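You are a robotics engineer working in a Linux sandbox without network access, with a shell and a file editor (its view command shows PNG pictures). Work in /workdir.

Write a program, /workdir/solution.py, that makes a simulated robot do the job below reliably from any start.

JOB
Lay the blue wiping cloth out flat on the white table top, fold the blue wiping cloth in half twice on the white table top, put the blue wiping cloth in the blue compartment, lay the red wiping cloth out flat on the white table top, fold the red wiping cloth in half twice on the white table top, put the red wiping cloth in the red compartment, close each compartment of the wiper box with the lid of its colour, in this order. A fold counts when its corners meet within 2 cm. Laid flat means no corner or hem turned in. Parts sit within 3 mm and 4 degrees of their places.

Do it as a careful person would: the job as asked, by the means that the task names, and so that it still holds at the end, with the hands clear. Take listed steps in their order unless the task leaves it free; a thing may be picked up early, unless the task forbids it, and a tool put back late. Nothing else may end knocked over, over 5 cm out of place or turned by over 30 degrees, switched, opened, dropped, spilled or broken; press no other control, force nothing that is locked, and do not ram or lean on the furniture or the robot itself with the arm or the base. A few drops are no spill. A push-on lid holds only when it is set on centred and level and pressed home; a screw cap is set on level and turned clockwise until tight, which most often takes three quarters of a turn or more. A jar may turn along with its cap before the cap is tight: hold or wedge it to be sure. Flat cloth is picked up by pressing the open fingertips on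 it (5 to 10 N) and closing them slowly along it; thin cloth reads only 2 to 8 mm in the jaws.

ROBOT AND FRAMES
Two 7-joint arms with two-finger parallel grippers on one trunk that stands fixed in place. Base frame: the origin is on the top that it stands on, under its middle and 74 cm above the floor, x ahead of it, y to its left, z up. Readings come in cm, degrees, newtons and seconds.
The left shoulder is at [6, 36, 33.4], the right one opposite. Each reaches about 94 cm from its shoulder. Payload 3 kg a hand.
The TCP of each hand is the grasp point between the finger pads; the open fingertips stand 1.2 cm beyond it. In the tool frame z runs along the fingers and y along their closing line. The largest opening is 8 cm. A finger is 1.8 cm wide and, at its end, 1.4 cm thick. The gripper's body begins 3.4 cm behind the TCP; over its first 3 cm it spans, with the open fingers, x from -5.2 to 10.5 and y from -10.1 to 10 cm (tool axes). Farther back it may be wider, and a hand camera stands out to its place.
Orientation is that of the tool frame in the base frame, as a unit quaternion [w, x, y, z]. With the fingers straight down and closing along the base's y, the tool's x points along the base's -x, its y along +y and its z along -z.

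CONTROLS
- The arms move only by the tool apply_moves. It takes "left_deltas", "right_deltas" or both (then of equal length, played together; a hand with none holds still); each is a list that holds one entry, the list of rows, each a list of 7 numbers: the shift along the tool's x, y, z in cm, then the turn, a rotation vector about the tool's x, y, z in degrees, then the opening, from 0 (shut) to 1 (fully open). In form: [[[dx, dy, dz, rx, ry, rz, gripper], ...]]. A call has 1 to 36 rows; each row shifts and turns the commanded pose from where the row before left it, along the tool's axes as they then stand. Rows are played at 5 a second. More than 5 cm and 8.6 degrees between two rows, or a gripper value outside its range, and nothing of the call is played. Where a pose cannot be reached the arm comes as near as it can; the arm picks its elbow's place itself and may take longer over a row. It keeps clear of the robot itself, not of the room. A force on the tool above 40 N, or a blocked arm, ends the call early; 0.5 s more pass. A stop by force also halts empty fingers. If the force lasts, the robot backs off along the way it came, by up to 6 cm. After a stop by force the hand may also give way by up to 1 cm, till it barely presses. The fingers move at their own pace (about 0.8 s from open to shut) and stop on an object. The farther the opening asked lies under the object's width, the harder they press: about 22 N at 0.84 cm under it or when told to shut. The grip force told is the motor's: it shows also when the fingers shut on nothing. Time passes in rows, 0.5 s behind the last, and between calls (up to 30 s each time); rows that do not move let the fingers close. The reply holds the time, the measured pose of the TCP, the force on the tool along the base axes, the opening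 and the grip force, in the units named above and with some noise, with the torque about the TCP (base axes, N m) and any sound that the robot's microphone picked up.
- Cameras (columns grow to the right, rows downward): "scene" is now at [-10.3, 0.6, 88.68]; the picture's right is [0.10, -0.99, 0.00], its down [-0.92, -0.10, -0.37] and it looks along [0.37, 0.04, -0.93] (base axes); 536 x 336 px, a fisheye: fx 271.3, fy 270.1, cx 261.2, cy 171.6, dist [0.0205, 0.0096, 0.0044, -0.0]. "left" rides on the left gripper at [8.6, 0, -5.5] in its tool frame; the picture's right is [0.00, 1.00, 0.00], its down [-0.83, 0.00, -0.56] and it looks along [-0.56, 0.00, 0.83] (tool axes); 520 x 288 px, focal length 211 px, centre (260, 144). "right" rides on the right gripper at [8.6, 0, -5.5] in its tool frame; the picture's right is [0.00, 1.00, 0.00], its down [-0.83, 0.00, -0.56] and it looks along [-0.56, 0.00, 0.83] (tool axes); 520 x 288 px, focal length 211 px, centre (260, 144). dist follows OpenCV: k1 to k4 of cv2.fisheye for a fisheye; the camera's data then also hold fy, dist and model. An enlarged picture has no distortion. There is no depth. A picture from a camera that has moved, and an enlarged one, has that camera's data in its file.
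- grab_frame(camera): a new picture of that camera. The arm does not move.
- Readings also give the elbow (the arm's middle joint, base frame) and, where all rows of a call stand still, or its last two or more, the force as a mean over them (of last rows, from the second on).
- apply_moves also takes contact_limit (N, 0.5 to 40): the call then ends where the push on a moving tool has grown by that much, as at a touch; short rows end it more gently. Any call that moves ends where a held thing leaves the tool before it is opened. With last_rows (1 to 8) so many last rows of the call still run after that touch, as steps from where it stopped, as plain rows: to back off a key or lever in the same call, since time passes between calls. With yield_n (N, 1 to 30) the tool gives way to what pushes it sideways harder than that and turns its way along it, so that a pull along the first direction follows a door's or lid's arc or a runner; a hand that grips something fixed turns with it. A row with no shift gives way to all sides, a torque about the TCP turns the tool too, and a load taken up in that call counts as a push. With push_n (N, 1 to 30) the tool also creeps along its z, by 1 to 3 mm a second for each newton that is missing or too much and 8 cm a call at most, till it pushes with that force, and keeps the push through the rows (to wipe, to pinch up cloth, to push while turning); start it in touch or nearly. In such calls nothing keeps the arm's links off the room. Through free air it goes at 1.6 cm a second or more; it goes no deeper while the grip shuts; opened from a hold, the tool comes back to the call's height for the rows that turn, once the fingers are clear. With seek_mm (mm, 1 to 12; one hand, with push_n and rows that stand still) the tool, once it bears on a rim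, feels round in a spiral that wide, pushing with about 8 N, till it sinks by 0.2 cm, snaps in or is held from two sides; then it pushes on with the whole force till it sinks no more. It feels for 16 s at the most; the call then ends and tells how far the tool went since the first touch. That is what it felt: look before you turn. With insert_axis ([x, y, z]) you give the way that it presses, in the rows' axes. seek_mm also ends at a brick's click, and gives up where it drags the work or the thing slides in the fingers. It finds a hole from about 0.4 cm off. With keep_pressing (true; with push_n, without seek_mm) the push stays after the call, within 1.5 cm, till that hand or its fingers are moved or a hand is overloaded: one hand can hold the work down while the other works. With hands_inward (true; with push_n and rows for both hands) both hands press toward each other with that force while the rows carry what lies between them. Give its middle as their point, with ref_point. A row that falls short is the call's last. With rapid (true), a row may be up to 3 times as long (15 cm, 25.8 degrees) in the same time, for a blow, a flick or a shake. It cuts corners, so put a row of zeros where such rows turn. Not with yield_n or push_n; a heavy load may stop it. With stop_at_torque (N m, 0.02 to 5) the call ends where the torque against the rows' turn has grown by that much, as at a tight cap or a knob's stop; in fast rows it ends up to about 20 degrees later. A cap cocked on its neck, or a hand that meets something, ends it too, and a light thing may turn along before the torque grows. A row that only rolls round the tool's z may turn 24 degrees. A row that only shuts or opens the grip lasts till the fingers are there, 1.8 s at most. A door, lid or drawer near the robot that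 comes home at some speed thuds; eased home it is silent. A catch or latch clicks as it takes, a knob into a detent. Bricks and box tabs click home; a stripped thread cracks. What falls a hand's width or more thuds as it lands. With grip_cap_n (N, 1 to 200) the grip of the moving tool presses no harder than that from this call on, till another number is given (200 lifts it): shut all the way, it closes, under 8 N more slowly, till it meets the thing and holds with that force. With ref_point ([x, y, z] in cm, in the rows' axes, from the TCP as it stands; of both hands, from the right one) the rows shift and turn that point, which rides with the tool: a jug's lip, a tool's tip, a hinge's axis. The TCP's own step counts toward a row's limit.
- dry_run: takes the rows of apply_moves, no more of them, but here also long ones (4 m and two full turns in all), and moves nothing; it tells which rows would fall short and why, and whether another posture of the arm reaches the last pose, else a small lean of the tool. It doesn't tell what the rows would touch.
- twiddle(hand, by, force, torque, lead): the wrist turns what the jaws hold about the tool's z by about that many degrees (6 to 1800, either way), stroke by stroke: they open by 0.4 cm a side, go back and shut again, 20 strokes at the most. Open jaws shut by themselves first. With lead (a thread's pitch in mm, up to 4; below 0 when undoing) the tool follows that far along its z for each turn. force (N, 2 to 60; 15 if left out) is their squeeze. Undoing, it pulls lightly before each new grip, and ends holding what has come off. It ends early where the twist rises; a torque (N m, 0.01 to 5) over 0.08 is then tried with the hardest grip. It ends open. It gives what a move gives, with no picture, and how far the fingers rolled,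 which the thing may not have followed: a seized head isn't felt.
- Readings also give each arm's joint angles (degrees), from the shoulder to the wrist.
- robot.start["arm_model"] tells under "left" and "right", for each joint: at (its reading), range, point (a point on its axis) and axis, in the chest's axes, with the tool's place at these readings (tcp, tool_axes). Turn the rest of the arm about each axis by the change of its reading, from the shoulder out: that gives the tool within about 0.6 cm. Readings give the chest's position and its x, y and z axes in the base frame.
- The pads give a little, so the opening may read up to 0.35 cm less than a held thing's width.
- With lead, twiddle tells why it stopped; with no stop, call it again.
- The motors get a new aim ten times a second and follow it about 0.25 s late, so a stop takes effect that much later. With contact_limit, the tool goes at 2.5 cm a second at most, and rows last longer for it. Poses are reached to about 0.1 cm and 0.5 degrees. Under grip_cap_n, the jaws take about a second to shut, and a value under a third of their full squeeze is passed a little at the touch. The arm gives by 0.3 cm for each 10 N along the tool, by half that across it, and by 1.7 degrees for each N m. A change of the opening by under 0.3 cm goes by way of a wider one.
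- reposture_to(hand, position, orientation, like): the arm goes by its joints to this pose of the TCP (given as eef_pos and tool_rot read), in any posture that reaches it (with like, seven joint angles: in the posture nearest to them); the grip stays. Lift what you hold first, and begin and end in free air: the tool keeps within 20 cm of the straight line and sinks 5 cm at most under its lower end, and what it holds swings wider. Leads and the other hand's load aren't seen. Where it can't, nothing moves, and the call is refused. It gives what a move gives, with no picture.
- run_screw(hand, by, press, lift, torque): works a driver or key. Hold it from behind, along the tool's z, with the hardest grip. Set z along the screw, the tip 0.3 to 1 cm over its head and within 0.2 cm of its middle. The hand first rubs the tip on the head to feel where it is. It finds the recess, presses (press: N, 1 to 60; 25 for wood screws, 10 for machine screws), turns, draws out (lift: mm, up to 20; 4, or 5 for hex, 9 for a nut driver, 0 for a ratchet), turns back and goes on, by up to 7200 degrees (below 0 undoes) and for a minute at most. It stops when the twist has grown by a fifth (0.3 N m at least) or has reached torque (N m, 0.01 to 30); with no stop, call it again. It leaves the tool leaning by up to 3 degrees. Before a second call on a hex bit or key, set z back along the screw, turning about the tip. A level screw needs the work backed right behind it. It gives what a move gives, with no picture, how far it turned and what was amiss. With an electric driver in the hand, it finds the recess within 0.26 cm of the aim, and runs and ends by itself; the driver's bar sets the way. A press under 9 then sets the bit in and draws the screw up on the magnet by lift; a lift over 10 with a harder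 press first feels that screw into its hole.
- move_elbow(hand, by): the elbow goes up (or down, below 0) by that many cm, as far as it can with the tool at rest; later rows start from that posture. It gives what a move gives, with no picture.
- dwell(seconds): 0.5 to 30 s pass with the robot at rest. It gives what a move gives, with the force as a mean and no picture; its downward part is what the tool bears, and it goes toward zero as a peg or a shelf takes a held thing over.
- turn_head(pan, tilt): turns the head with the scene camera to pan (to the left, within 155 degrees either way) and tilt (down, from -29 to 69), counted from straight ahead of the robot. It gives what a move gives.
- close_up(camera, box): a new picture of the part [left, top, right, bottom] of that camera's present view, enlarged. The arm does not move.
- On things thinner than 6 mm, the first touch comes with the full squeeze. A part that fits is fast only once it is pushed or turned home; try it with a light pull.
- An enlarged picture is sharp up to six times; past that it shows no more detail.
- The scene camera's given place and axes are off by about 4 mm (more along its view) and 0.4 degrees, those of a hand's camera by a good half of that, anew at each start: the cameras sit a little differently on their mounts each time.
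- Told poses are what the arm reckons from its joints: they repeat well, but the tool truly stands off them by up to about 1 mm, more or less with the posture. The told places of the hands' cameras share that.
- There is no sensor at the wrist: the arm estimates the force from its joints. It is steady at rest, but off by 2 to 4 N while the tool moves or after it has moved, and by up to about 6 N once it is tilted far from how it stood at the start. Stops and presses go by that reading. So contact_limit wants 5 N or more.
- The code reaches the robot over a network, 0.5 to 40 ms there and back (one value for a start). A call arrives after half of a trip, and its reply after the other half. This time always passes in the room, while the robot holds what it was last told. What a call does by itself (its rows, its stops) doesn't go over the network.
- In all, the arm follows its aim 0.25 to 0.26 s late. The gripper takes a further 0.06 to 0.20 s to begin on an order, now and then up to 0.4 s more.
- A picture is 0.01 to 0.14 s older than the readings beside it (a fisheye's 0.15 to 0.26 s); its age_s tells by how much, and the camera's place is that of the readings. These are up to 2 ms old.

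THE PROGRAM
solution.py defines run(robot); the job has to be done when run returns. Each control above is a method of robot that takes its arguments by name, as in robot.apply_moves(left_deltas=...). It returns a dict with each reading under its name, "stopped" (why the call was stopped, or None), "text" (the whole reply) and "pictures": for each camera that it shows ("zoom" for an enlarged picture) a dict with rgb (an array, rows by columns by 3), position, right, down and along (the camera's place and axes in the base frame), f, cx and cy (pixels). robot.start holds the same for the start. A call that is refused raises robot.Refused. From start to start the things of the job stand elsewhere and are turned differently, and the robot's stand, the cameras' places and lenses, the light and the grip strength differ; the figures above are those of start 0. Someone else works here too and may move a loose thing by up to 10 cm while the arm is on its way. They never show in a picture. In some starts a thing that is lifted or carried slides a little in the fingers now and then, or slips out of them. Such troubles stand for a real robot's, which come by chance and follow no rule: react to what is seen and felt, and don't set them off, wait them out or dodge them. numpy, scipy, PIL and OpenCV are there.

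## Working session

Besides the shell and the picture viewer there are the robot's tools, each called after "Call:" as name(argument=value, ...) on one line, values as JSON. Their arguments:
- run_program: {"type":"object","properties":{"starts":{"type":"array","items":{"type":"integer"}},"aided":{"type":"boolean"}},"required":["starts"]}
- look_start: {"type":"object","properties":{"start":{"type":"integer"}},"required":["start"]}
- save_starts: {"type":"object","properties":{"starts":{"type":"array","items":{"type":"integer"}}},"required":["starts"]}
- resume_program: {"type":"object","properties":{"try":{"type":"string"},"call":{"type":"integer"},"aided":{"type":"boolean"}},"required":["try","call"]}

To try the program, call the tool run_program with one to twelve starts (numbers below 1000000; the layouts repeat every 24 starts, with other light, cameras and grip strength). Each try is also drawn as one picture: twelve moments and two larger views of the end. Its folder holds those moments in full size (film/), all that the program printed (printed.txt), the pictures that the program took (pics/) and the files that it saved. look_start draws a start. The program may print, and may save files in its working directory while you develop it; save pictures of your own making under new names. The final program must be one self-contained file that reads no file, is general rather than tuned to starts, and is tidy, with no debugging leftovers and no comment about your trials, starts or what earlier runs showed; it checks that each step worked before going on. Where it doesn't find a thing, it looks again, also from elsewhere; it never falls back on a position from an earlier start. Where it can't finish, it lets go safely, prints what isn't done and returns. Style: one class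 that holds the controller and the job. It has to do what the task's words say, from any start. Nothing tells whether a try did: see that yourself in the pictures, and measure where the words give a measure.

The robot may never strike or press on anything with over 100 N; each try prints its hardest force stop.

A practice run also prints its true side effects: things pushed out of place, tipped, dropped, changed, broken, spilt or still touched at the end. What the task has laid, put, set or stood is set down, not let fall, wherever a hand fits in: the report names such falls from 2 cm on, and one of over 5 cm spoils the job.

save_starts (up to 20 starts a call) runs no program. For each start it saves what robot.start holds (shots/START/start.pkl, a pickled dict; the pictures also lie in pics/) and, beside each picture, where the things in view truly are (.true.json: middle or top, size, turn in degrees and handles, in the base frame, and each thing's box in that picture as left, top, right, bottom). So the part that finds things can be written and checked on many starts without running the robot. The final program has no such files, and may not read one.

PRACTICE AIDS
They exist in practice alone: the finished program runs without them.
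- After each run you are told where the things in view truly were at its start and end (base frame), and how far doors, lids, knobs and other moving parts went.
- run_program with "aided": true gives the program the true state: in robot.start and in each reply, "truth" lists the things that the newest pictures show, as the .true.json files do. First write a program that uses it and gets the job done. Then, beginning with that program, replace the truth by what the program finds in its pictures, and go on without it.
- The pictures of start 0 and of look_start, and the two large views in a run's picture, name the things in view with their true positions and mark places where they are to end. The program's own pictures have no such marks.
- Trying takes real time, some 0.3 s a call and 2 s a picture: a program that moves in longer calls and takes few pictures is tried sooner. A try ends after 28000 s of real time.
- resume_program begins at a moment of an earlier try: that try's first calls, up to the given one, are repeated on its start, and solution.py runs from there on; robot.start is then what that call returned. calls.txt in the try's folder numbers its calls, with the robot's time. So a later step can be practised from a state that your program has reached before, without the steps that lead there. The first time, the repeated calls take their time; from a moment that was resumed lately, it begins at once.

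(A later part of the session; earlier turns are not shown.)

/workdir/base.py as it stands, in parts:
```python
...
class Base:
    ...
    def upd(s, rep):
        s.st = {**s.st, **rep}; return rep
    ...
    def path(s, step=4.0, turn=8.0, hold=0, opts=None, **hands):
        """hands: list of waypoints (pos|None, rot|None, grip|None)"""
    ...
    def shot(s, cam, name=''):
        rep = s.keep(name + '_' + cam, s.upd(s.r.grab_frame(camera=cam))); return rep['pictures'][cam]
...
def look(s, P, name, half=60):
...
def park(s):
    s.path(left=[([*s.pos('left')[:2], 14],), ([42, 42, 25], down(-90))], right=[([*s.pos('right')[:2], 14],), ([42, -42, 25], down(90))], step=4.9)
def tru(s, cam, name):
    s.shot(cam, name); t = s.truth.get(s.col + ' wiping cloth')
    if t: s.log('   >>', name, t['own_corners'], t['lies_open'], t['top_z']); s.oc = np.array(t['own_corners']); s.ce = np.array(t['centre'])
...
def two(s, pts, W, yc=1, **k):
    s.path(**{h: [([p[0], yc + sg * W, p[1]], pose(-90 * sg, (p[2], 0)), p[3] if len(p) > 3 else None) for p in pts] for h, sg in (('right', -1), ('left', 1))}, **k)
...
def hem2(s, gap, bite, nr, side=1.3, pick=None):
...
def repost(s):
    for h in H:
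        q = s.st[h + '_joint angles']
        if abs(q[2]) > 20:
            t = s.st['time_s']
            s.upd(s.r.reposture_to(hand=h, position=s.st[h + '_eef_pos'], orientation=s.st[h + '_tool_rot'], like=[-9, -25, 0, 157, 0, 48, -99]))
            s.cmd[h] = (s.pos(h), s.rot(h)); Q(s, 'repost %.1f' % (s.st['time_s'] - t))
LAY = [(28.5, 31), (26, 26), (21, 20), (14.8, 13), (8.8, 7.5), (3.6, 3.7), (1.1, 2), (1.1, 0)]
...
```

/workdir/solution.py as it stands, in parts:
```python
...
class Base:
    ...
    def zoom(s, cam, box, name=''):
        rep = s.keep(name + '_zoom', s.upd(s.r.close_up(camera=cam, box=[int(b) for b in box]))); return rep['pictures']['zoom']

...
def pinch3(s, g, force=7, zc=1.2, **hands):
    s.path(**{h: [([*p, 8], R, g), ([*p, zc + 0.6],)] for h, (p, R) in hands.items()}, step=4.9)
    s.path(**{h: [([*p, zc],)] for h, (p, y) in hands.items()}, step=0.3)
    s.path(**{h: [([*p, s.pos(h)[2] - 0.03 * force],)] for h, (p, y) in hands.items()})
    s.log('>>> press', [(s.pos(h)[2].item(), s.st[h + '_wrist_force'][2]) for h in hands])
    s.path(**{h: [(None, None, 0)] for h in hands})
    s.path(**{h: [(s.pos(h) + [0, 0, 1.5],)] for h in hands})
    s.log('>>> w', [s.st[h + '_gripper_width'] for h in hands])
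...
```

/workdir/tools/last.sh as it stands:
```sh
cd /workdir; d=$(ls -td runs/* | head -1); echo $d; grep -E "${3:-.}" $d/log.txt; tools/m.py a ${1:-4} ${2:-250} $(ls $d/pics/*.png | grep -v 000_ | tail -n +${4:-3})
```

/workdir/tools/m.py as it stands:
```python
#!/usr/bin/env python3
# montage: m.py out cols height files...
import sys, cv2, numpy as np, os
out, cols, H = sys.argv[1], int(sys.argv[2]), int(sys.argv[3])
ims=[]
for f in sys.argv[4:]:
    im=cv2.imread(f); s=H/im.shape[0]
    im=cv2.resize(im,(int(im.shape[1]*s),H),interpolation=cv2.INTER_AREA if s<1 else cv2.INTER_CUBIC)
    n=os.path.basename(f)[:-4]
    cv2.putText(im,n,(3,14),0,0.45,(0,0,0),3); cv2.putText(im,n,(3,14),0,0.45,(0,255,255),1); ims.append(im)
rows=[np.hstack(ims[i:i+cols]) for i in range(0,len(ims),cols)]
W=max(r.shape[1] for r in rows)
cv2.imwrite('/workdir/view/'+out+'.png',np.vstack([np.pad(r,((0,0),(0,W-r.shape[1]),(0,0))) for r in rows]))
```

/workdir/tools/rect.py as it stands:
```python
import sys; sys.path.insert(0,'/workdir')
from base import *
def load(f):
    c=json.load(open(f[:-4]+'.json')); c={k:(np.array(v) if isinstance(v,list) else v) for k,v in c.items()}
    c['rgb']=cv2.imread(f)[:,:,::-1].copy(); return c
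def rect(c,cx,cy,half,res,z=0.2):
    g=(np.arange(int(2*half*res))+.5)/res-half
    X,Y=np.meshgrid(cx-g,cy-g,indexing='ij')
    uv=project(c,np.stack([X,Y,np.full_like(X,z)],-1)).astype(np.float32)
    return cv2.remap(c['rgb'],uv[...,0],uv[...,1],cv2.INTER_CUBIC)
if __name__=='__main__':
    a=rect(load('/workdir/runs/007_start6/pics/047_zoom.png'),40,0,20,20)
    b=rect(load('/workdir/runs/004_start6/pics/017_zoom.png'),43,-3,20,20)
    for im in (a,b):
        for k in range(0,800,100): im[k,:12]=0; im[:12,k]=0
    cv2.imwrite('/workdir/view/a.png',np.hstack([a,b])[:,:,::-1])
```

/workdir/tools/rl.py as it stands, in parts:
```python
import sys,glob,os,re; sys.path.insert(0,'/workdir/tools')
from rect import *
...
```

Call:
resume_program(try="015_start6", call=90, aided=true)

```text
start 6: the program crashed; ended at 189 s after 27 calls; force stops 0; side effects: wiper blue is still touched; picture: runs/017_start6/film.png
truly, at the start (base frame, cm): blue wiping cloth middle [49.1, -28.7, 1.8], its own corners [[47.4, -29.2, 0.1], [47.6, -16.2, 0.1], [45.3, -31.6, 4.7], [56.8, -34.7, 0.1]], 30% lying open; white table top top [19.5, 11.0, 0.0], turned 90.0 degrees; blue compartment top [48.3, 39.0, 0.4], turned 90.0 degrees; red wiping cloth middle [26.1, -18.3, 1.4], its own corners [[24.0, -28.7, 0.1], [28.4, -20.6, 0.1], [35.6, -7.4, 0.1], [16.6, -20.6, 0.2]], 31% lying open; red compartment top [28.7, 39.0, 0.4], turned 90.0 degrees; blue lid middle [24.6, 59.7, 1.8], turned 90.0 degrees; red lid middle [47.2, 62.6, 1.8], turned 76.0 degrees; wiper box middle [38.5, 39.0, 2.5], turned 90.0 degrees
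truly, at the end (base frame, cm): blue wiping cloth middle [46.3, -1.0, 2.4], its own corners [[39.6, -7.9, 0.1], [43.5, -7.5, 0.3], [43.2, -8.6, 0.1], [40.7, -1.7, 0.1]], 22% lying open; white table top top [19.5, 11.0, 0.0], turned 90.0 degrees; blue compartment top [48.3, 39.0, 0.4], turned 90.0 degrees; red wiping cloth middle [46.0, -44.6, 2.2], its own corners [[38.3, -47.4, 0.1], [47.4, -41.0, 0.1], [49.0, -50.0, 0.4], [40.7, -39.2, 0.2]], 22% lying open; red compartment top [28.7, 39.0, 0.4], turned 90.0 degrees; blue lid middle [24.6, 59.7, 1.8], turned 90.0 degrees; red lid middle [47.2, 62.6, 1.8], turned 76.0 degrees; wiper box middle [38.5, 39.0, 2.5], turned 90.0 degrees
Traceback (most recent call last):
  File "solution.py", line 212, in run
    pair(s, T, n, 5.95, [(-17, 13.3, 15), (-12, 10.3, 20), (-7, 6.3, 25), (-4, 4, 25), (-2, 2.9, 25), (0, 2.9, 25)], Y, 10, step=2)
    ~~~~^^^^^^^^^^^^^^^^^^^^^^^^^^^^^^^^^^^^^^^^^^^^^^^^^^^^^^^^^^^^^^^^^^^^^^^^^^^^^^^^^^^^^^^^^^^^^^^^^^^^^^^^^^^^^^^^^^^^^^^^^^^
  File "solution.py", line 181, in pair
    s.path(**{h: [([*(c + n * p[0] + e * sg[h] * W), p[1]], pose(yaws[h], n * p[2] + e * sg[h] * out), p[3] if len(p) > 3 else None) for p in pts] for h in H}, **k)
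    ~~~~~~^^^^^^^^^^^^^^^^^^^^^^^^^^^^^^^^^^^^^^^^^^^^^^^^^^^^^^^^^^^^^^^^^^^^^^^^^^^^^^^^^^^^^^^^^^^^^^^^^^^^^^^^^^^^^^^^^^^^^^^^^^^^^^^^^^^^^^^^^^^^^^^^^^^^^^^^^^
  File "solution.py", line 56, in path
    if np.linalg.norm(s.pos(h) - cur[h][0]) > 1.5 and not opts: raise RuntimeError(rep['text'])
                                                                ^^^^^^^^^^^^^^^^^^^^^^^^^^^^^^^
RuntimeError: time_s: 189.2
left_eef_pos: [51.58, 4.9, 6.35]
left_tool_rot: [0.216, 0.972, 0.009, -0.088]
left_wrist_force: [-0.7, -0.8, 0.4]
left_moment: [0.25, -0.33, 0.0]
left_gripper_width: 0.33
left_grip_force: 40.0
left_joint angles: [130.3, -94.2, -102.9, 121.3, -81.4, 61.0, -112.3]
left_elbow: [32.39, 54.7, 29.32]
right_eef_pos: [39.67, 4.17, 6.96]
right_tool_rot: [0.087, -0.001, 0.974, -0.209]
right_wrist_force: [2.3, 0.2, 0.0]
right_moment: [0.08, 0.26, -0.19]
right_gripper_width: 0.28
right_grip_force: 9.7
right_joint angles: [-70.1, -46.9, 126.0, 120.6, 21.8, 47.9, 43.3]
right_elbow: [3.29, -8.89, 51.41]
right hand out of reach, approached as far as the arm can: row 10 (row 10: the arm would meet the other arm; short by 1.1 cm and 1.0 degrees)
left joints allow a turn about the tool's z of: [90.0, -140.0]
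right joints allow a turn about the tool's z of: [40.0, -280.0]
chest position: [-0.01, 0.02, 33.39]
chest axes: [[1.0, 0.0001, 0.0], [-0.0001, 1.0, 0.0], [0.0, 0.0, 1.0]]
head pan, tilt: [-0.1, 54.9]
```

```bash
cd /workdir && tools/last.sh 4 240 '>>' 3
```

```text
runs/017_start6
[147.5 | 2]    >> start [[28.2, -14.7, 0.1], [55.9, -12.9, 1.4], [57.3, 14.7, 1.1], [28.3, 14.1, 0.1]] 1.0 1.4
[148.5 | 3] >> centre [42.7 -0.1  0.1]
[152.4 | 10] >>> press [(1.43, 5.1), (1.39, 4.6)]
[158.8 | 33] >>> w [0.28, 0.28]
[162.0 | 48]    >> hang [[31.5, -14.7, 2.9], [32.5, -12.6, 3.6], [32.3, 15.0, 2.7], [30.3, 14.1, 3.0]] 0.11 17.2
[162.0 | 50]    >> hang [[31.4, -14.7, 2.9], [32.5, -12.6, 3.6], [32.3, 15.0, 2.7], [30.3, 14.1, 3.0]] 0.11 17.2
[165.6 | 69]    >> down [[38.9, -14.6, 0.1], [41.1, -12.1, 0.1], [41.4, 14.9, 0.1], [38.9, 14.2, 0.1]] 0.47 2.8
[167.3 | 76]    >> wiped [[38.9, -14.6, 0.1], [41.1, -12.1, 0.1], [41.5, 14.9, 0.1], [38.9, 14.2, 0.1]] 0.49 1.2
[170.1 | 81]    >> fold1 [[38.9, -14.6, 0.1], [41.1, -12.1, 0.1], [41.5, 14.9, 0.1], [38.9, 14.2, 0.1]] 0.49 1.2
[170.1 | 81] >> centre [45.6  0.   0.2]
[177.6 | 97] >>> press [(1.54, 3.8), (1.57, 2.4)]
[183.8 | 121] >>> w [0.28, 0.33]
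[186.3 | 138]    >> hang [[40.1, -9.6, 2.6], [43.6, -8.6, 2.0], [43.2, -9.0, 0.1], [39.5, -6.5, 3.4]] 0.1 17.2
```

View /workdir/view/a.png

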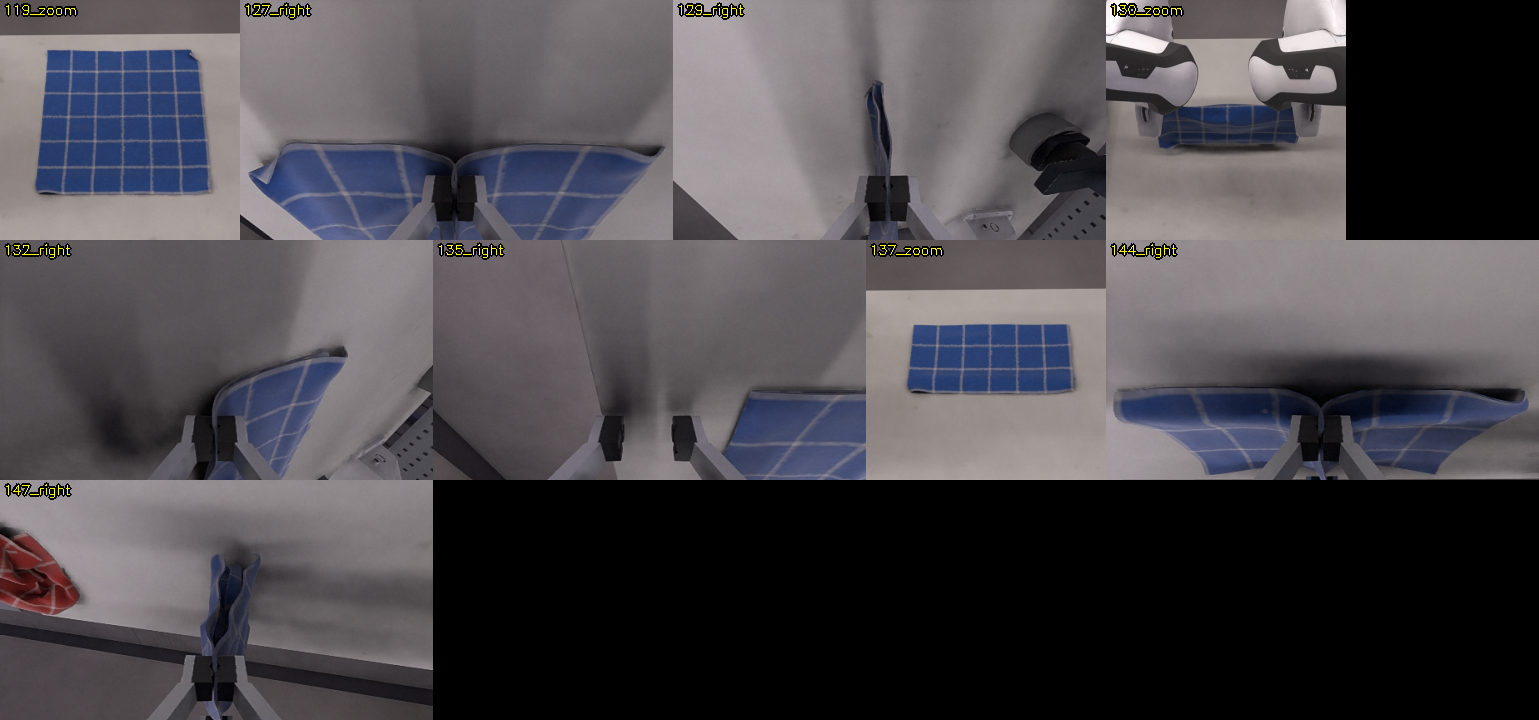

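```bash
cd /workdir && for r in 013 014 015; do echo == $r; sed -n '/^def run/,$p' runs/${r}_start6/solution.py; grep '>>' runs/${r}_start6/log.txt | grep -v '>>>' | grep -v ' q ' | sed 's/^\[[^]]*\] *//; s/, /,/g'; done; python3 -c "import mujoco" 
```

```text
== 013
def run(robot):
    s = Base(robot); s.col = 'blue'
    s.scene = s.shot('scene')
    look(s, [40, 0, 0], 'start', 60)
    for gap, bite, nr, side in ((4, 3, 1, 1.5), (5.6, 3, 1, 1.5), (4, 3, 2, 1.5), (5.6, 4, 1, 1.5), (4, 2.3, 1, 1.5), (4, 3, 1, 2.5)):
        s.upd(robot.dwell(seconds=0.5)); Q(s, 'park'); repost(s)
        pr, pl, e, n = hem2(s, gap, bite, nr, side)
        W = np.linalg.norm(pr - pl) / 2 - 0.1
        two(s, [(34, 15, 10), (30, 33, 15), (25, 32, 20)], W, hold=3)
        two(s, [(25 + 31 * np.sin(t), 2.3 + 27 * np.cos(t), 20) for t in np.radians([0, 20, 35, 50, 65, 80, 90])], W, step=3)
        tru(s, 'left', 'down')
        two(s, [(56.5, 2.4, 20, 0.35), (62, 2.3, 15)], W, step=1.2)
        park(s)
        look(s, [42, 0, 0], 'laid', 55)
>> start [[52.2,-10.5,0.7],[28.6,-13.0,0.1],[25.9,15.3,0.1],[52.8,12.6,2.6]] 0.84 2.9
>> down [[38.0,-14.9,0.1],[56.1,-13.5,2.4],[55.6,14.9,1.1],[36.3,13.8,0.4]] 0.76 2.9
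>> laid [[42.9,-14.5,0.1],[59.2,-13.8,0.3],[59.2,15.3,0.2],[41.3,14.2,0.4]] 0.77 1.2
>> down [[55.4,-13.4,1.1],[34.3,-13.3,0.1],[34.5,15.9,0.1],[56.2,14.1,3.3]] 0.8 3.3
>> laid [[54.5,-12.2,0.2],[35.4,-13.8,0.1],[35.1,15.6,0.1],[61.2,12.4,0.1]] 0.87 2.3
>> down [[35.4,-13.8,0.1],[55.8,-13.4,1.9],[55.4,15.5,1.0],[36.3,14.0,2.3]] 0.8 3.3
>> laid [[40.9,-14.0,0.1],[59.1,-13.5,0.3],[59.1,15.7,0.3],[41.7,13.8,2.3]] 0.81 2.3
>> down [[55.5,-12.7,1.1],[35.9,-10.4,0.1],[38.4,19.0,0.1],[56.4,14.4,3.9]] 0.75 3.9
>> laid [[58.3,-12.5,0.3],[39.7,-9.1,0.1],[43.8,20.1,0.1],[57.2,14.4,1.0]] 0.77 1.7
>> down [[33.8,-12.1,0.1],[55.9,-13.3,2.0],[56.2,15.1,0.3],[37.1,16.2,2.2]] 0.8 2.2
>> laid [[34.4,-9.5,0.1],[51.8,-12.7,0.8],[58.4,15.6,1.2],[40.7,18.3,2.2]] 0.81 2.2
>> down [[54.6,-12.7,1.4],[35.4,-12.2,0.4],[36.3,17.1,0.6],[56.5,14.2,3.5]] 0.78 3.5
>> laid [[54.9,-13.1,0.4],[36.3,-12.9,0.4],[36.2,16.6,0.4],[55.9,13.7,2.7]] 0.81 2.7
== 014
def run(robot):
    s = Base(robot); s.col = 'blue'
    s.scene = s.shot('scene')
    look(s, [40, 0, 0], 'start', 60)
    for gap, bite, nr, side in ((4, 3, 1, 1.5), (4, 2.5, 1, 1.5), (4, 3, 1, 1.5), (4, 2.0, 1, 1.5), (5.6, 2.5, 1, 1.5), (4, 3, 1, 2.5)):
        s.upd(robot.dwell(seconds=0.5)); repost(s)
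        pr, pl, e, n = hem2(s, gap, bite, nr, side)
        W = np.linalg.norm(pr - pl) / 2 - 0.1
        two(s, [(34, 15, 10), (30, 33, 15), (24, 32, 20)], W, hold=3)
        two(s, [(55 - d, 1.3 + h, 20) for h, d in LAY], W, step=3)
        tru(s, 'left', 'down'); s.shot('right')
        two(s, [(55.5, 2.4, 20, 0.35), (61, 2.3, 15)], W, step=1.2)
        park(s)
        look(s, [42, 0, 0], 'laid', 55)
>> start [[52.2,-10.5,0.7],[28.6,-13.0,0.1],[25.9,15.3,0.1],[52.8,12.6,2.6]] 0.84 2.9
>> down [[31.9,-13.9,0.1],[54.7,-11.7,1.7],[54.5,14.9,1.1],[28.0,14.0,0.3]] 0.91 3.4
>> laid [[31.8,-14.0,0.1],[56.9,-12.4,1.3],[56.5,14.9,1.6],[28.0,14.0,0.3]] 0.98 1.6
>> down [[54.6,-13.0,1.8],[30.9,-13.7,0.1],[27.2,13.5,0.1],[54.6,14.7,1.3]] 0.89 2.8
>> laid [[54.8,-13.7,0.6],[30.9,-13.8,0.1],[27.3,13.5,0.1],[53.1,14.4,2.7]] 0.9 2.7
>> down [[28.2,-14.7,0.1],[54.2,-12.2,1.4],[54.5,14.5,1.3],[28.3,14.1,0.1]] 0.92 2.7
>> laid [[28.2,-14.7,0.1],[55.6,-12.6,1.7],[56.3,14.6,1.7],[28.3,14.1,0.1]] 0.99 1.7
== 015
def run(robot):
    s = Base(robot); s.col = 'blue'
    s.scene = s.shot('scene')
    s.path(right=[([54.8, -12.3, 6], down(90), 0), ([54.8, -12.3, 1.7],)], left=[([51, 13, 6], down(-90), 0), ([51, 13, 1.7],)], step=4.9)
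    s.path(right=[([54.8, -12.3, 1.2],), (None,), (None,)], left=[([51, 13, 1.5],), ([59, 13.5, 1.5],)], step=1)
    s.log('>>', s.st['right_wrist_force'])
    park(s); look(s, [42, 0, 0], 'pressed', 55)
    for gap, bite, nr, side, s.cap in ((4, 3, 1, 1.5, 8), (4, 3, 1, 1.5, 5), (4, 3, 1, 1.5, 12), (4, 3, 1, 1.5, 3)):
        s.upd(robot.dwell(seconds=0.5)); repost(s)
        pr, pl, e, n = hem2(s, gap, bite, nr, side)
        W = np.linalg.norm(pr - pl) / 2 - 0.1
        two(s, [(34, 15, 10), (30, 33, 15), (24, 32, 20)], W, hold=3)
        two(s, [(56 - d, 1.3 + h, 20) for h, d in LAY], W, step=3)
        two(s, [(56.5, 2.4, 20, 0.35), (62, 2.3, 15)], W, step=1.2)
        park(s)
        look(s, [42, 0, 0], 'laid', 55)
>> [-0.1,-1.1,3.4]
>> pressed [[28.2,-14.7,0.1],[55.9,-12.9,1.4],[57.3,14.7,1.1],[28.3,14.1,0.1]] 1.0 1.4
>> laid [[57.2,-13.1,1.8],[30.4,-10.8,0.1],[29.4,16.8,0.1],[57.4,14.9,1.0]] 0.99 1.8
>> laid [[29.5,-15.4,0.1],[57.0,-12.8,1.7],[57.2,14.7,1.7],[29.7,13.4,0.1]] 1.0 1.7
>> laid [[56.9,-13.1,1.8],[30.0,-11.4,0.1],[28.6,16.1,0.1],[56.5,15.0,1.4]] 1.0 1.8
>> stopped stopped in row 1 (right hand): the held thing left the tool; the commanded pose is now the measured one
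```

```bash
cd /workdir && python3 - <<'EOF'
src=open('exp.py').read()
head=src[:src.index('def run')]
open('base.py','a').write(head.replace("s.path(**{h: [(None, None, 0)] for h in hands})","s.path(**{h: [(None, None, 0)] for h in hands}, opts=dict(grip_cap_n=200))"))
EOF
cat > exp.py <<'EOF'

def far(s):
    C = s.oc[np.argsort(s.oc[:, 0])[2:], :2]; return C[np.argsort(C[:, 1])]
def run(robot):
    s = Base(robot); s.col = 'blue'; s.cap = 200
    s.scene = s.shot('scene'); look(s, [42, 0, 0], 'start', 55)
    for k in range(3):
        s.upd(robot.dwell(seconds=0.5)); repost(s)
        pr, pl, e, n = hem2(s, 4, 3, 1, 1.5, pick=far)
        s.shot('right')
        W = np.linalg.norm(pr - pl) / 2 - 0.1
        two(s, [(46, 15, 0), (30, 33, 15), (24, 32, 20)], W, hold=3)
        two(s, [(55 - d, 1.3 + h, 20) for h, d in LAY[:-2]] + [(53, 2.4, 20), (55, 1.9, 20)], W, step=3)
        tru(s, 'right', 'down')
        if k == 0: two(s, [(55.5, 1.9, 20, 0.35), (55.5, 1.9, 20), (57.5, 6, 20)], W, step=1.5)
        if k == 1: two(s, [(56.5, 1.9, 20, 0.35), (56.5, 1.9, 20), (62, 1.9, 10)], W, step=1.5)
        if k == 2: two(s, [(56.5, 1.9, 20, 0.35), (56.5, 1.9, 20), (58.5, 6, 20)], W, step=1.5)
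        tru(s, 'right', 'open')
        park(s)
        look(s, [42, 0, 0], 'laid', 55)
EOF
cat base.py exp.py > solution.py
```

```text
(no output)
```

Call:
resume_program(try="015_start6", call=90, aided=true)

```text
start 6: the program ran to its end; ended at 216 s after 47 calls; force stops 0; side effects: none; picture: runs/018_start6/film.png
truly, at the start (base frame, cm): blue wiping cloth middle [49.1, -28.7, 1.8], its own corners [[47.4, -29.2, 0.1], [47.6, -16.2, 0.1], [45.3, -31.6, 4.7], [56.8, -34.7, 0.1]], 30% lying open; white table top top [19.5, 11.0, 0.0], turned 90.0 degrees; blue compartment top [48.3, 39.0, 0.4], turned 90.0 degrees; red wiping cloth middle [26.1, -18.3, 1.4], its own corners [[24.0, -28.7, 0.1], [28.4, -20.6, 0.1], [35.6, -7.4, 0.1], [16.6, -20.6, 0.2]], 31% lying open; red compartment top [28.7, 39.0, 0.4], turned 90.0 degrees; blue lid middle [24.6, 59.7, 1.8], turned 90.0 degrees; red lid middle [47.2, 62.6, 1.8], turned 76.0 degrees; wiper box middle [38.5, 39.0, 2.5], turned 90.0 degrees
truly, at the end (base frame, cm): blue wiping cloth middle [43.4, -0.7, 0.2], its own corners [[30.2, -16.4, 0.1], [57.3, -12.4, 1.5], [57.0, 14.4, 0.9], [28.2, 12.5, 0.1]], 97% lying open; white table top top [19.5, 11.0, 0.0], turned 90.0 degrees; blue compartment top [48.3, 39.0, 0.4], turned 90.0 degrees; red wiping cloth middle [46.0, -44.6, 2.2], its own corners [[38.3, -47.4, 0.1], [47.4, -41.0, 0.1], [49.0, -50.0, 0.4], [40.7, -39.2, 0.2]], 22% lying open; red compartment top [28.7, 39.0, 0.4], turned 90.0 degrees; blue lid middle [24.6, 59.7, 1.8], turned 90.0 degrees; red lid middle [47.2, 62.6, 1.8], turned 76.0 degrees; wiper box middle [38.5, 39.0, 2.5], turned 90.0 degrees
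```

```bash
cd /workdir && tools/last.sh 5 200 '>> (down|open|laid|t )' 4 | sed 's/^\[[^]]*\] *//; s/, /,/g'
```

```text
runs/018_start6
>>> t 5.5 [(0.28,7.3,[0.9,-1.1,-0.9]),(0.19,40.5,[0.1,1.3,0.4])]
>> down [[29.9,-16.7,0.1],[55.9,-12.3,1.0],[55.4,14.4,2.5],[27.9,12.2,0.1]] 0.95 2.5
>> open [[30.2,-16.6,0.1],[57.3,-12.4,1.2],[57.0,14.7,0.9],[28.0,12.2,0.1]] 0.98 1.4
>> laid [[30.2,-16.6,0.1],[57.3,-12.4,1.2],[57.0,14.7,0.9],[28.0,12.2,0.1]] 0.98 1.4
>>> t 1.1 [(0.28,39.7,[0.8,-1.0,-0.4]),(0.19,40.2,[0.0,1.2,0.3])]
>> down [[30.4,-17.4,0.1],[55.7,-12.0,1.2],[55.4,14.1,2.3],[27.8,11.5,0.1]] 0.91 2.4
>> open [[30.8,-17.5,0.1],[58.0,-12.6,1.4],[56.7,14.3,0.8],[27.8,11.2,0.1]] 0.97 1.5
>> laid [[30.8,-17.5,0.1],[58.0,-12.6,1.4],[56.7,14.3,0.8],[27.8,11.2,0.1]] 0.97 1.5
>>> t 1.1 [(0.26,40.3,[0.6,-1.1,0.0]),(0.19,39.5,[-0.0,1.4,0.3])]
>> down [[30.1,-16.5,0.1],[55.6,-12.0,1.6],[55.3,14.1,2.3],[27.9,12.3,0.1]] 0.94 2.3
>> open [[30.2,-16.4,0.1],[57.3,-12.4,1.5],[57.0,14.4,0.9],[28.2,12.5,0.1]] 0.97 1.5
>> laid [[30.2,-16.4,0.1],[57.3,-12.4,1.5],[57.0,14.4,0.9],[28.2,12.5,0.1]] 0.97 1.5
```

View /workdir/view/a.png

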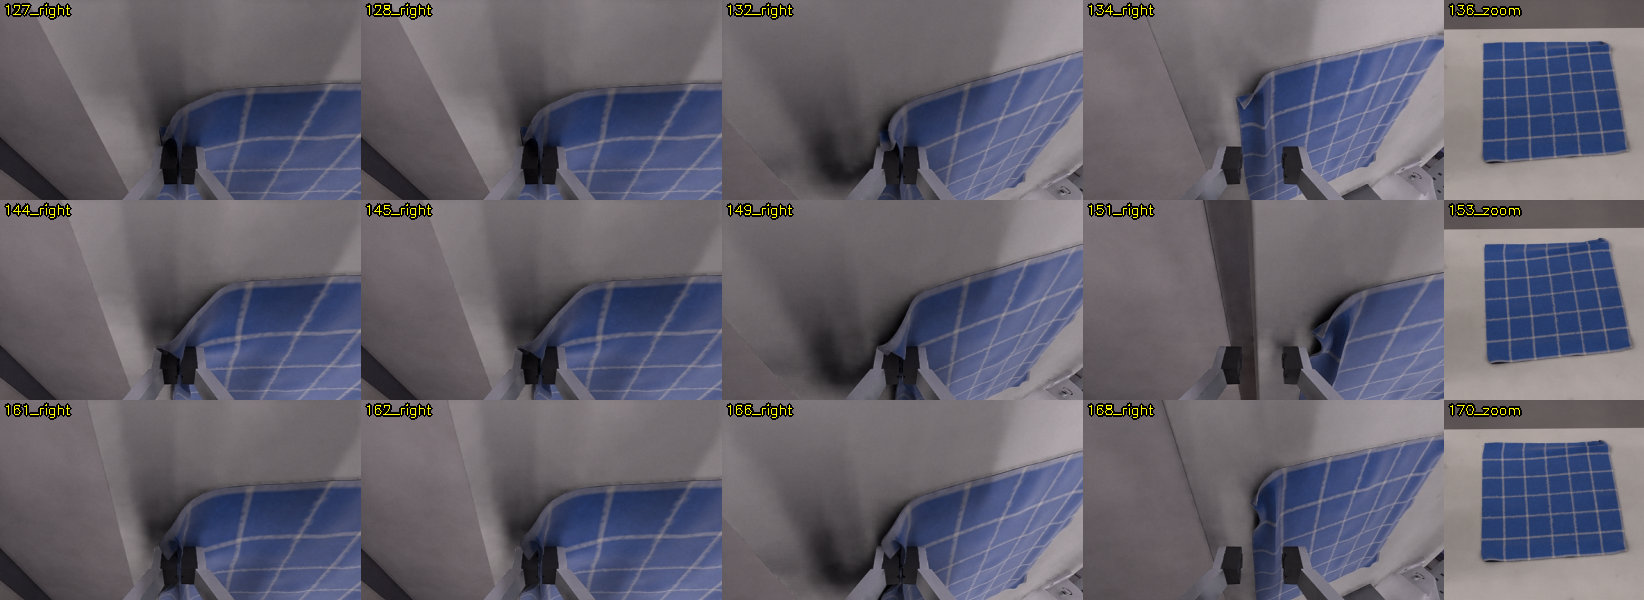

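```bash
cd /workdir && sed -n '/^def run/,$p' runs/004_start6/solution.py; python3 - <<'EOF'
import sys,glob; sys.path.insert(0,'tools')
from rect import *
fs=sorted(glob.glob('runs/004_*/pics/*zoom.png')); print(fs)
ims=[rect(load(f),43,-5,25,6) for f in fs]
while len(ims)%5: ims.append(ims[0]*0)
cv2.imwrite('view/a.png',np.vstack([np.hstack(ims[i:i+5]) for i in range(0,len(ims),5)])[:,:,::-1])
EOF
```

```text
def run(robot):
    s = Base(robot); s.col = 'blue'
    print(time.time())
    s.upd(robot.turn_head(pan=0, tilt=55))
    s.scene = s.shot('scene')
    look(s, [48, -20, 0], 'start', 45)
    C = s.oc; k = np.argmax(np.linalg.norm(C[:, :2] - s.ce[:2], axis=1))
    d = s.ce[:2] - C[k, :2]; d /= np.linalg.norm(d)
    p = C[k, :2] + d * 1.5
    yaw = (np.degrees(np.arctan2(d[1], d[0])) - 90 + 90) % 180 - 90
    s.log('corner', k, C[k], yaw)
    s.path(right=[([*p, 8], down(yaw), 0.5), ([*p, 1.8],)], left=[([45, 42, 30], down(-90, -45))])
    s.shot('right', 'pre')
    s.path(right=[(None,)], hold=2, opts=dict(push_n=7))
    s.path(right=[(None, None, g) for g in (0.4, 0.3, 0.2, 0.1, 0)], opts=dict(push_n=7))
    s.shot('right', 'closed')
    s.path(right=[([*p, 25],), ([45, 5, 48], down(0))], hold=3)
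    s.shot('right', 'hang')
    look(s, [45, 5, 28], 'hang', 70)
    s.shot('left', 'hang')
    s.path(left=[([45, 50, 40], down(0))], right=[([45, 22, 44],), ([45, 18, 33],), ([45, -15, 3],), ([45, -22, 2],)])
    s.path(right=[(None, None, 0.6), ([45, -22, 10],), ([40, -40, 25],)])
    look(s, [45, 0, 0], 'laid', 70)
    print(time.time())
['runs/004_start0/pics/003_zoom.png', 'runs/004_start0/pics/012_zoom.png', 'runs/004_start0/pics/017_zoom.png', 'runs/004_start1/pics/003_zoom.png', 'runs/004_start1/pics/012_zoom.png', 'runs/004_start1/pics/017_zoom.png', 'runs/004_start12/pics/003_zoom.png', 'runs/004_start12/pics/012_zoom.png', 'runs/004_start12/pics/017_zoom.png', 'runs/004_start6/pics/003_zoom.png', 'runs/004_start6/pics/012_zoom.png', 'runs/004_start6/pics/017_zoom.png']
```

View /workdir/view/a.png

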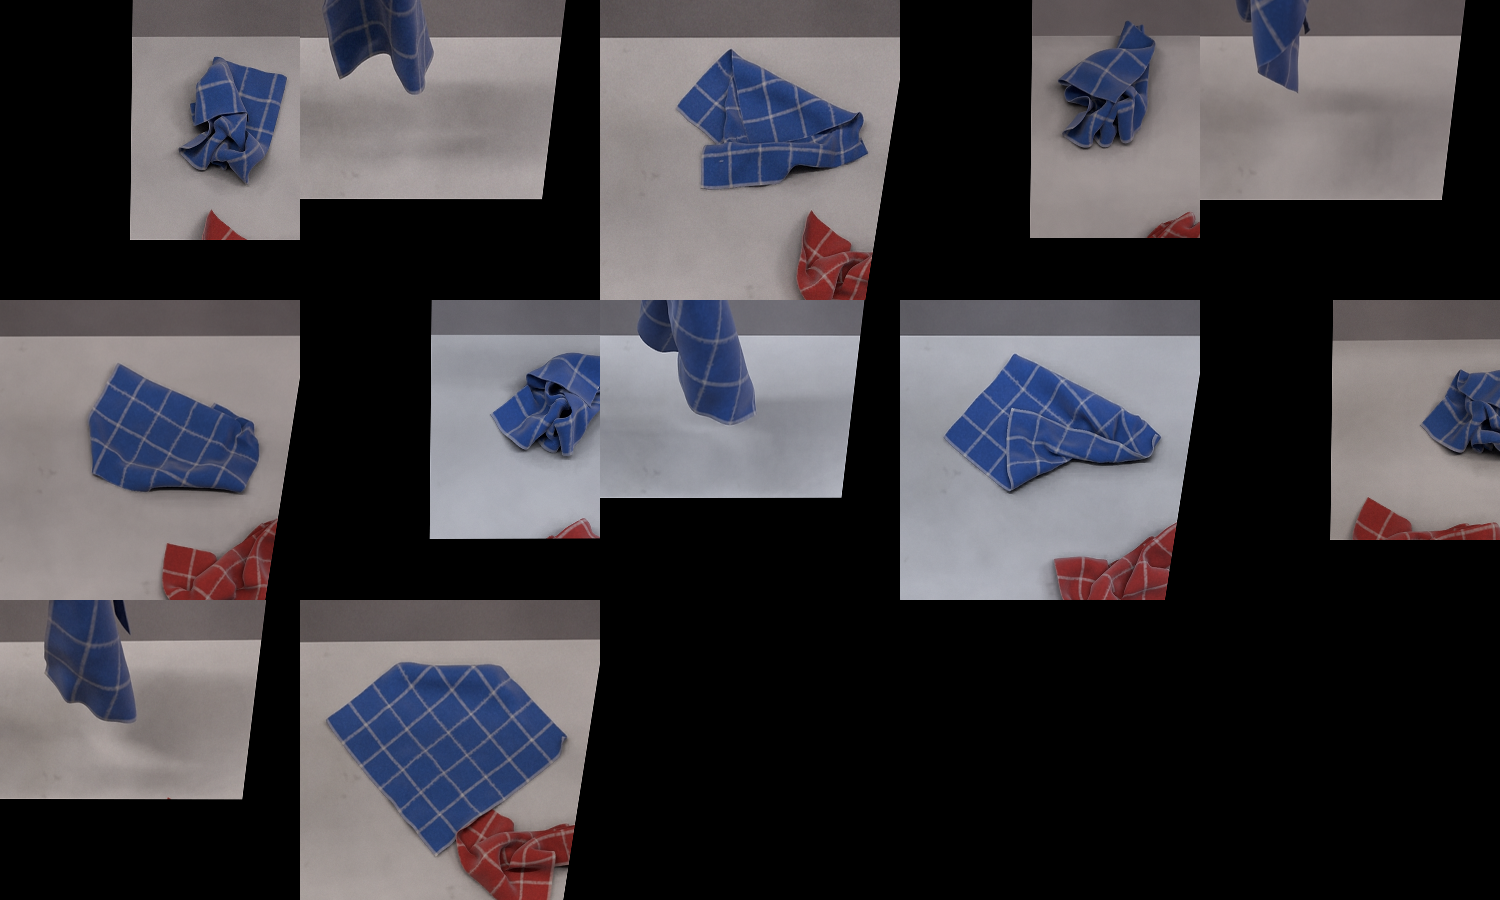

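```bash
cd /workdir && python3 - <<'EOF'
import cv2,numpy as np
P='runs/017_start6/pics/'
def cr(f,b,s=4): 
    im=cv2.imread(P+f)[b[1]:b[3],b[0]:b[2]]; return cv2.resize(np.clip(im*1.5,0,255).astype('uint8'),None,fx=s,fy=s,interpolation=cv2.INTER_CUBIC)
cv2.imwrite('view/a.png',np.vstack([np.hstack([cr('129_right.png',(210,90,290,220),3),cr('132_right.png',(240,110,440,240),3),cr('127_right.png',(0,140,120,270),3),cr('127_right.png',(400,140,520,270),3)]),cr('144_right.png',(0,160,520,230),3)]))
EOF
```

```text
(no output)
```

View /workdir/view/a.png

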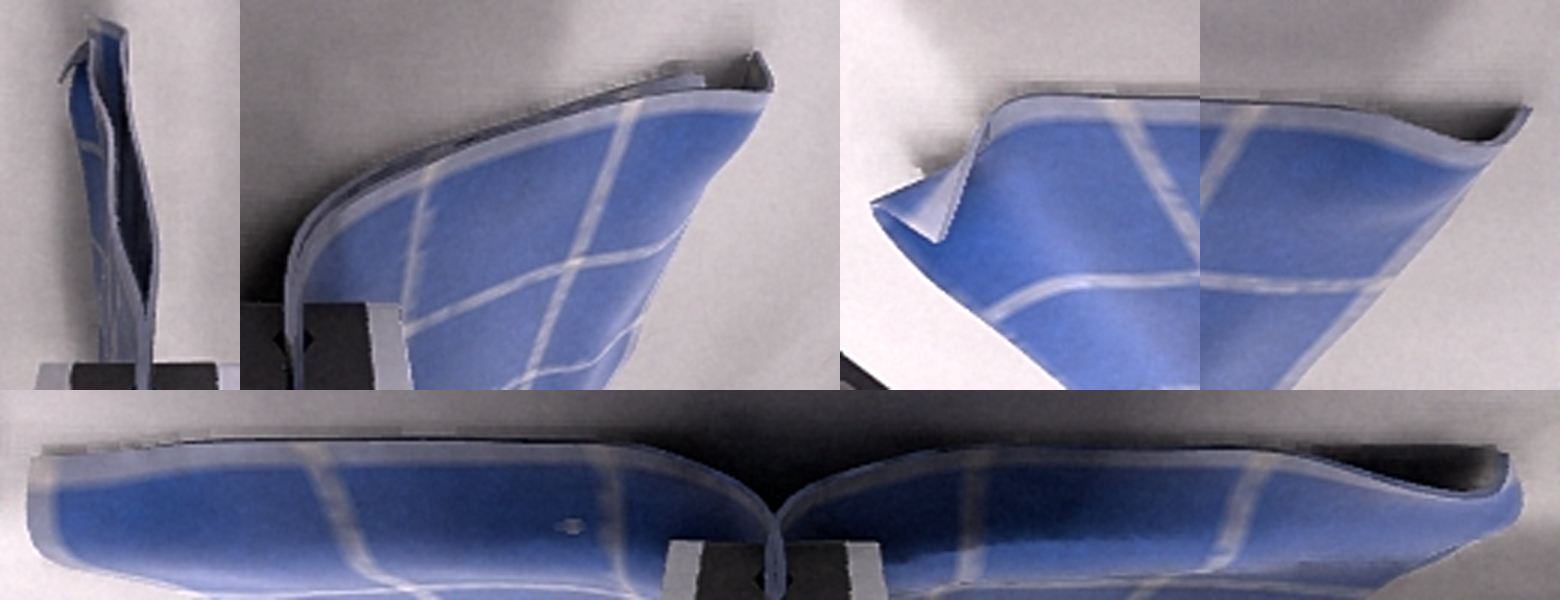

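```bash
mkdir -p /workdir/old && cd /workdir && cp base.py exp.py old/ && cat > /tmp/v.py <<'EOF'
import sys,glob; sys.path.insert(0,'/workdir/tools')
from rect import *
def disc(n): return cv2.getStructuringElement(cv2.MORPH_ELLIPSE,(n,n))
def tint(im,col):
    f=cv2.GaussianBlur(im.astype(np.float32),(0,0),0.8)
    hi,lo=f.max(2),f.min(2)
    grey=(hi-lo<0.25*hi)&(hi>30); grey&=hi>=np.median(hi[grey])
    f/=np.median(f[grey],0)
    a,b=(f[...,2],f[...,0]) if col=='blue' else (f[...,0],(f[...,1]+f[...,2])/2)
    return (a-b)/(a+b+0.1),b
out=[]
fs=[(f'runs/004_start{k}/pics/{n}_zoom.png',c) for n,c in (('003',(48,-22)),('017',(44,-4))) for k in (0,1,12,6)]+[('runs/018_start6/pics/170_zoom.png',(43,0)),('runs/017_start6/pics/137_zoom.png',(43,0))]
for f,c in fs:
    im=rect(load(f),*c,20,10); s,b=tint(im,'blue')
    m=cv2.morphologyEx((s>0.2).astype('uint8'),cv2.MORPH_CLOSE,disc(11))
    top=cv2.morphologyEx(s,cv2.MORPH_CLOSE,disc(13))
    cells=cv2.morphologyEx(((s>0.2)&(s>0.72*top)).astype('uint8'),cv2.MORPH_OPEN,disc(7))
    v=im.copy()
    for cn in cv2.findContours(cells,cv2.RETR_LIST,cv2.CHAIN_APPROX_NONE)[0]:
        r=cv2.minAreaRect(cn); w,h=r[1]; A=cv2.contourArea(cn)
        good=38<min(w,h) and max(w,h)<52 and A>0.85*w*h
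        cv2.drawContours(v,[cn],0,(0,255,0) if good else (255,0,0),1)
        if A>1200: cv2.putText(v,'%d %d'%(w,h),(int(r[0][0])-18,int(r[0][1])),0,0.35,(255,255,0)); cv2.putText(v,'%.2f'%(A/w/h),(int(r[0][0])-15,int(r[0][1])+11),0,0.35,(255,255,0))
    out.append(v)
cv2.imwrite('view/a.png',np.vstack([np.hstack(out[i:i+5]) for i in (0,5)])[:,:,::-1])
EOF
python3 /tmp/v.py
```

```text
(no output)
```

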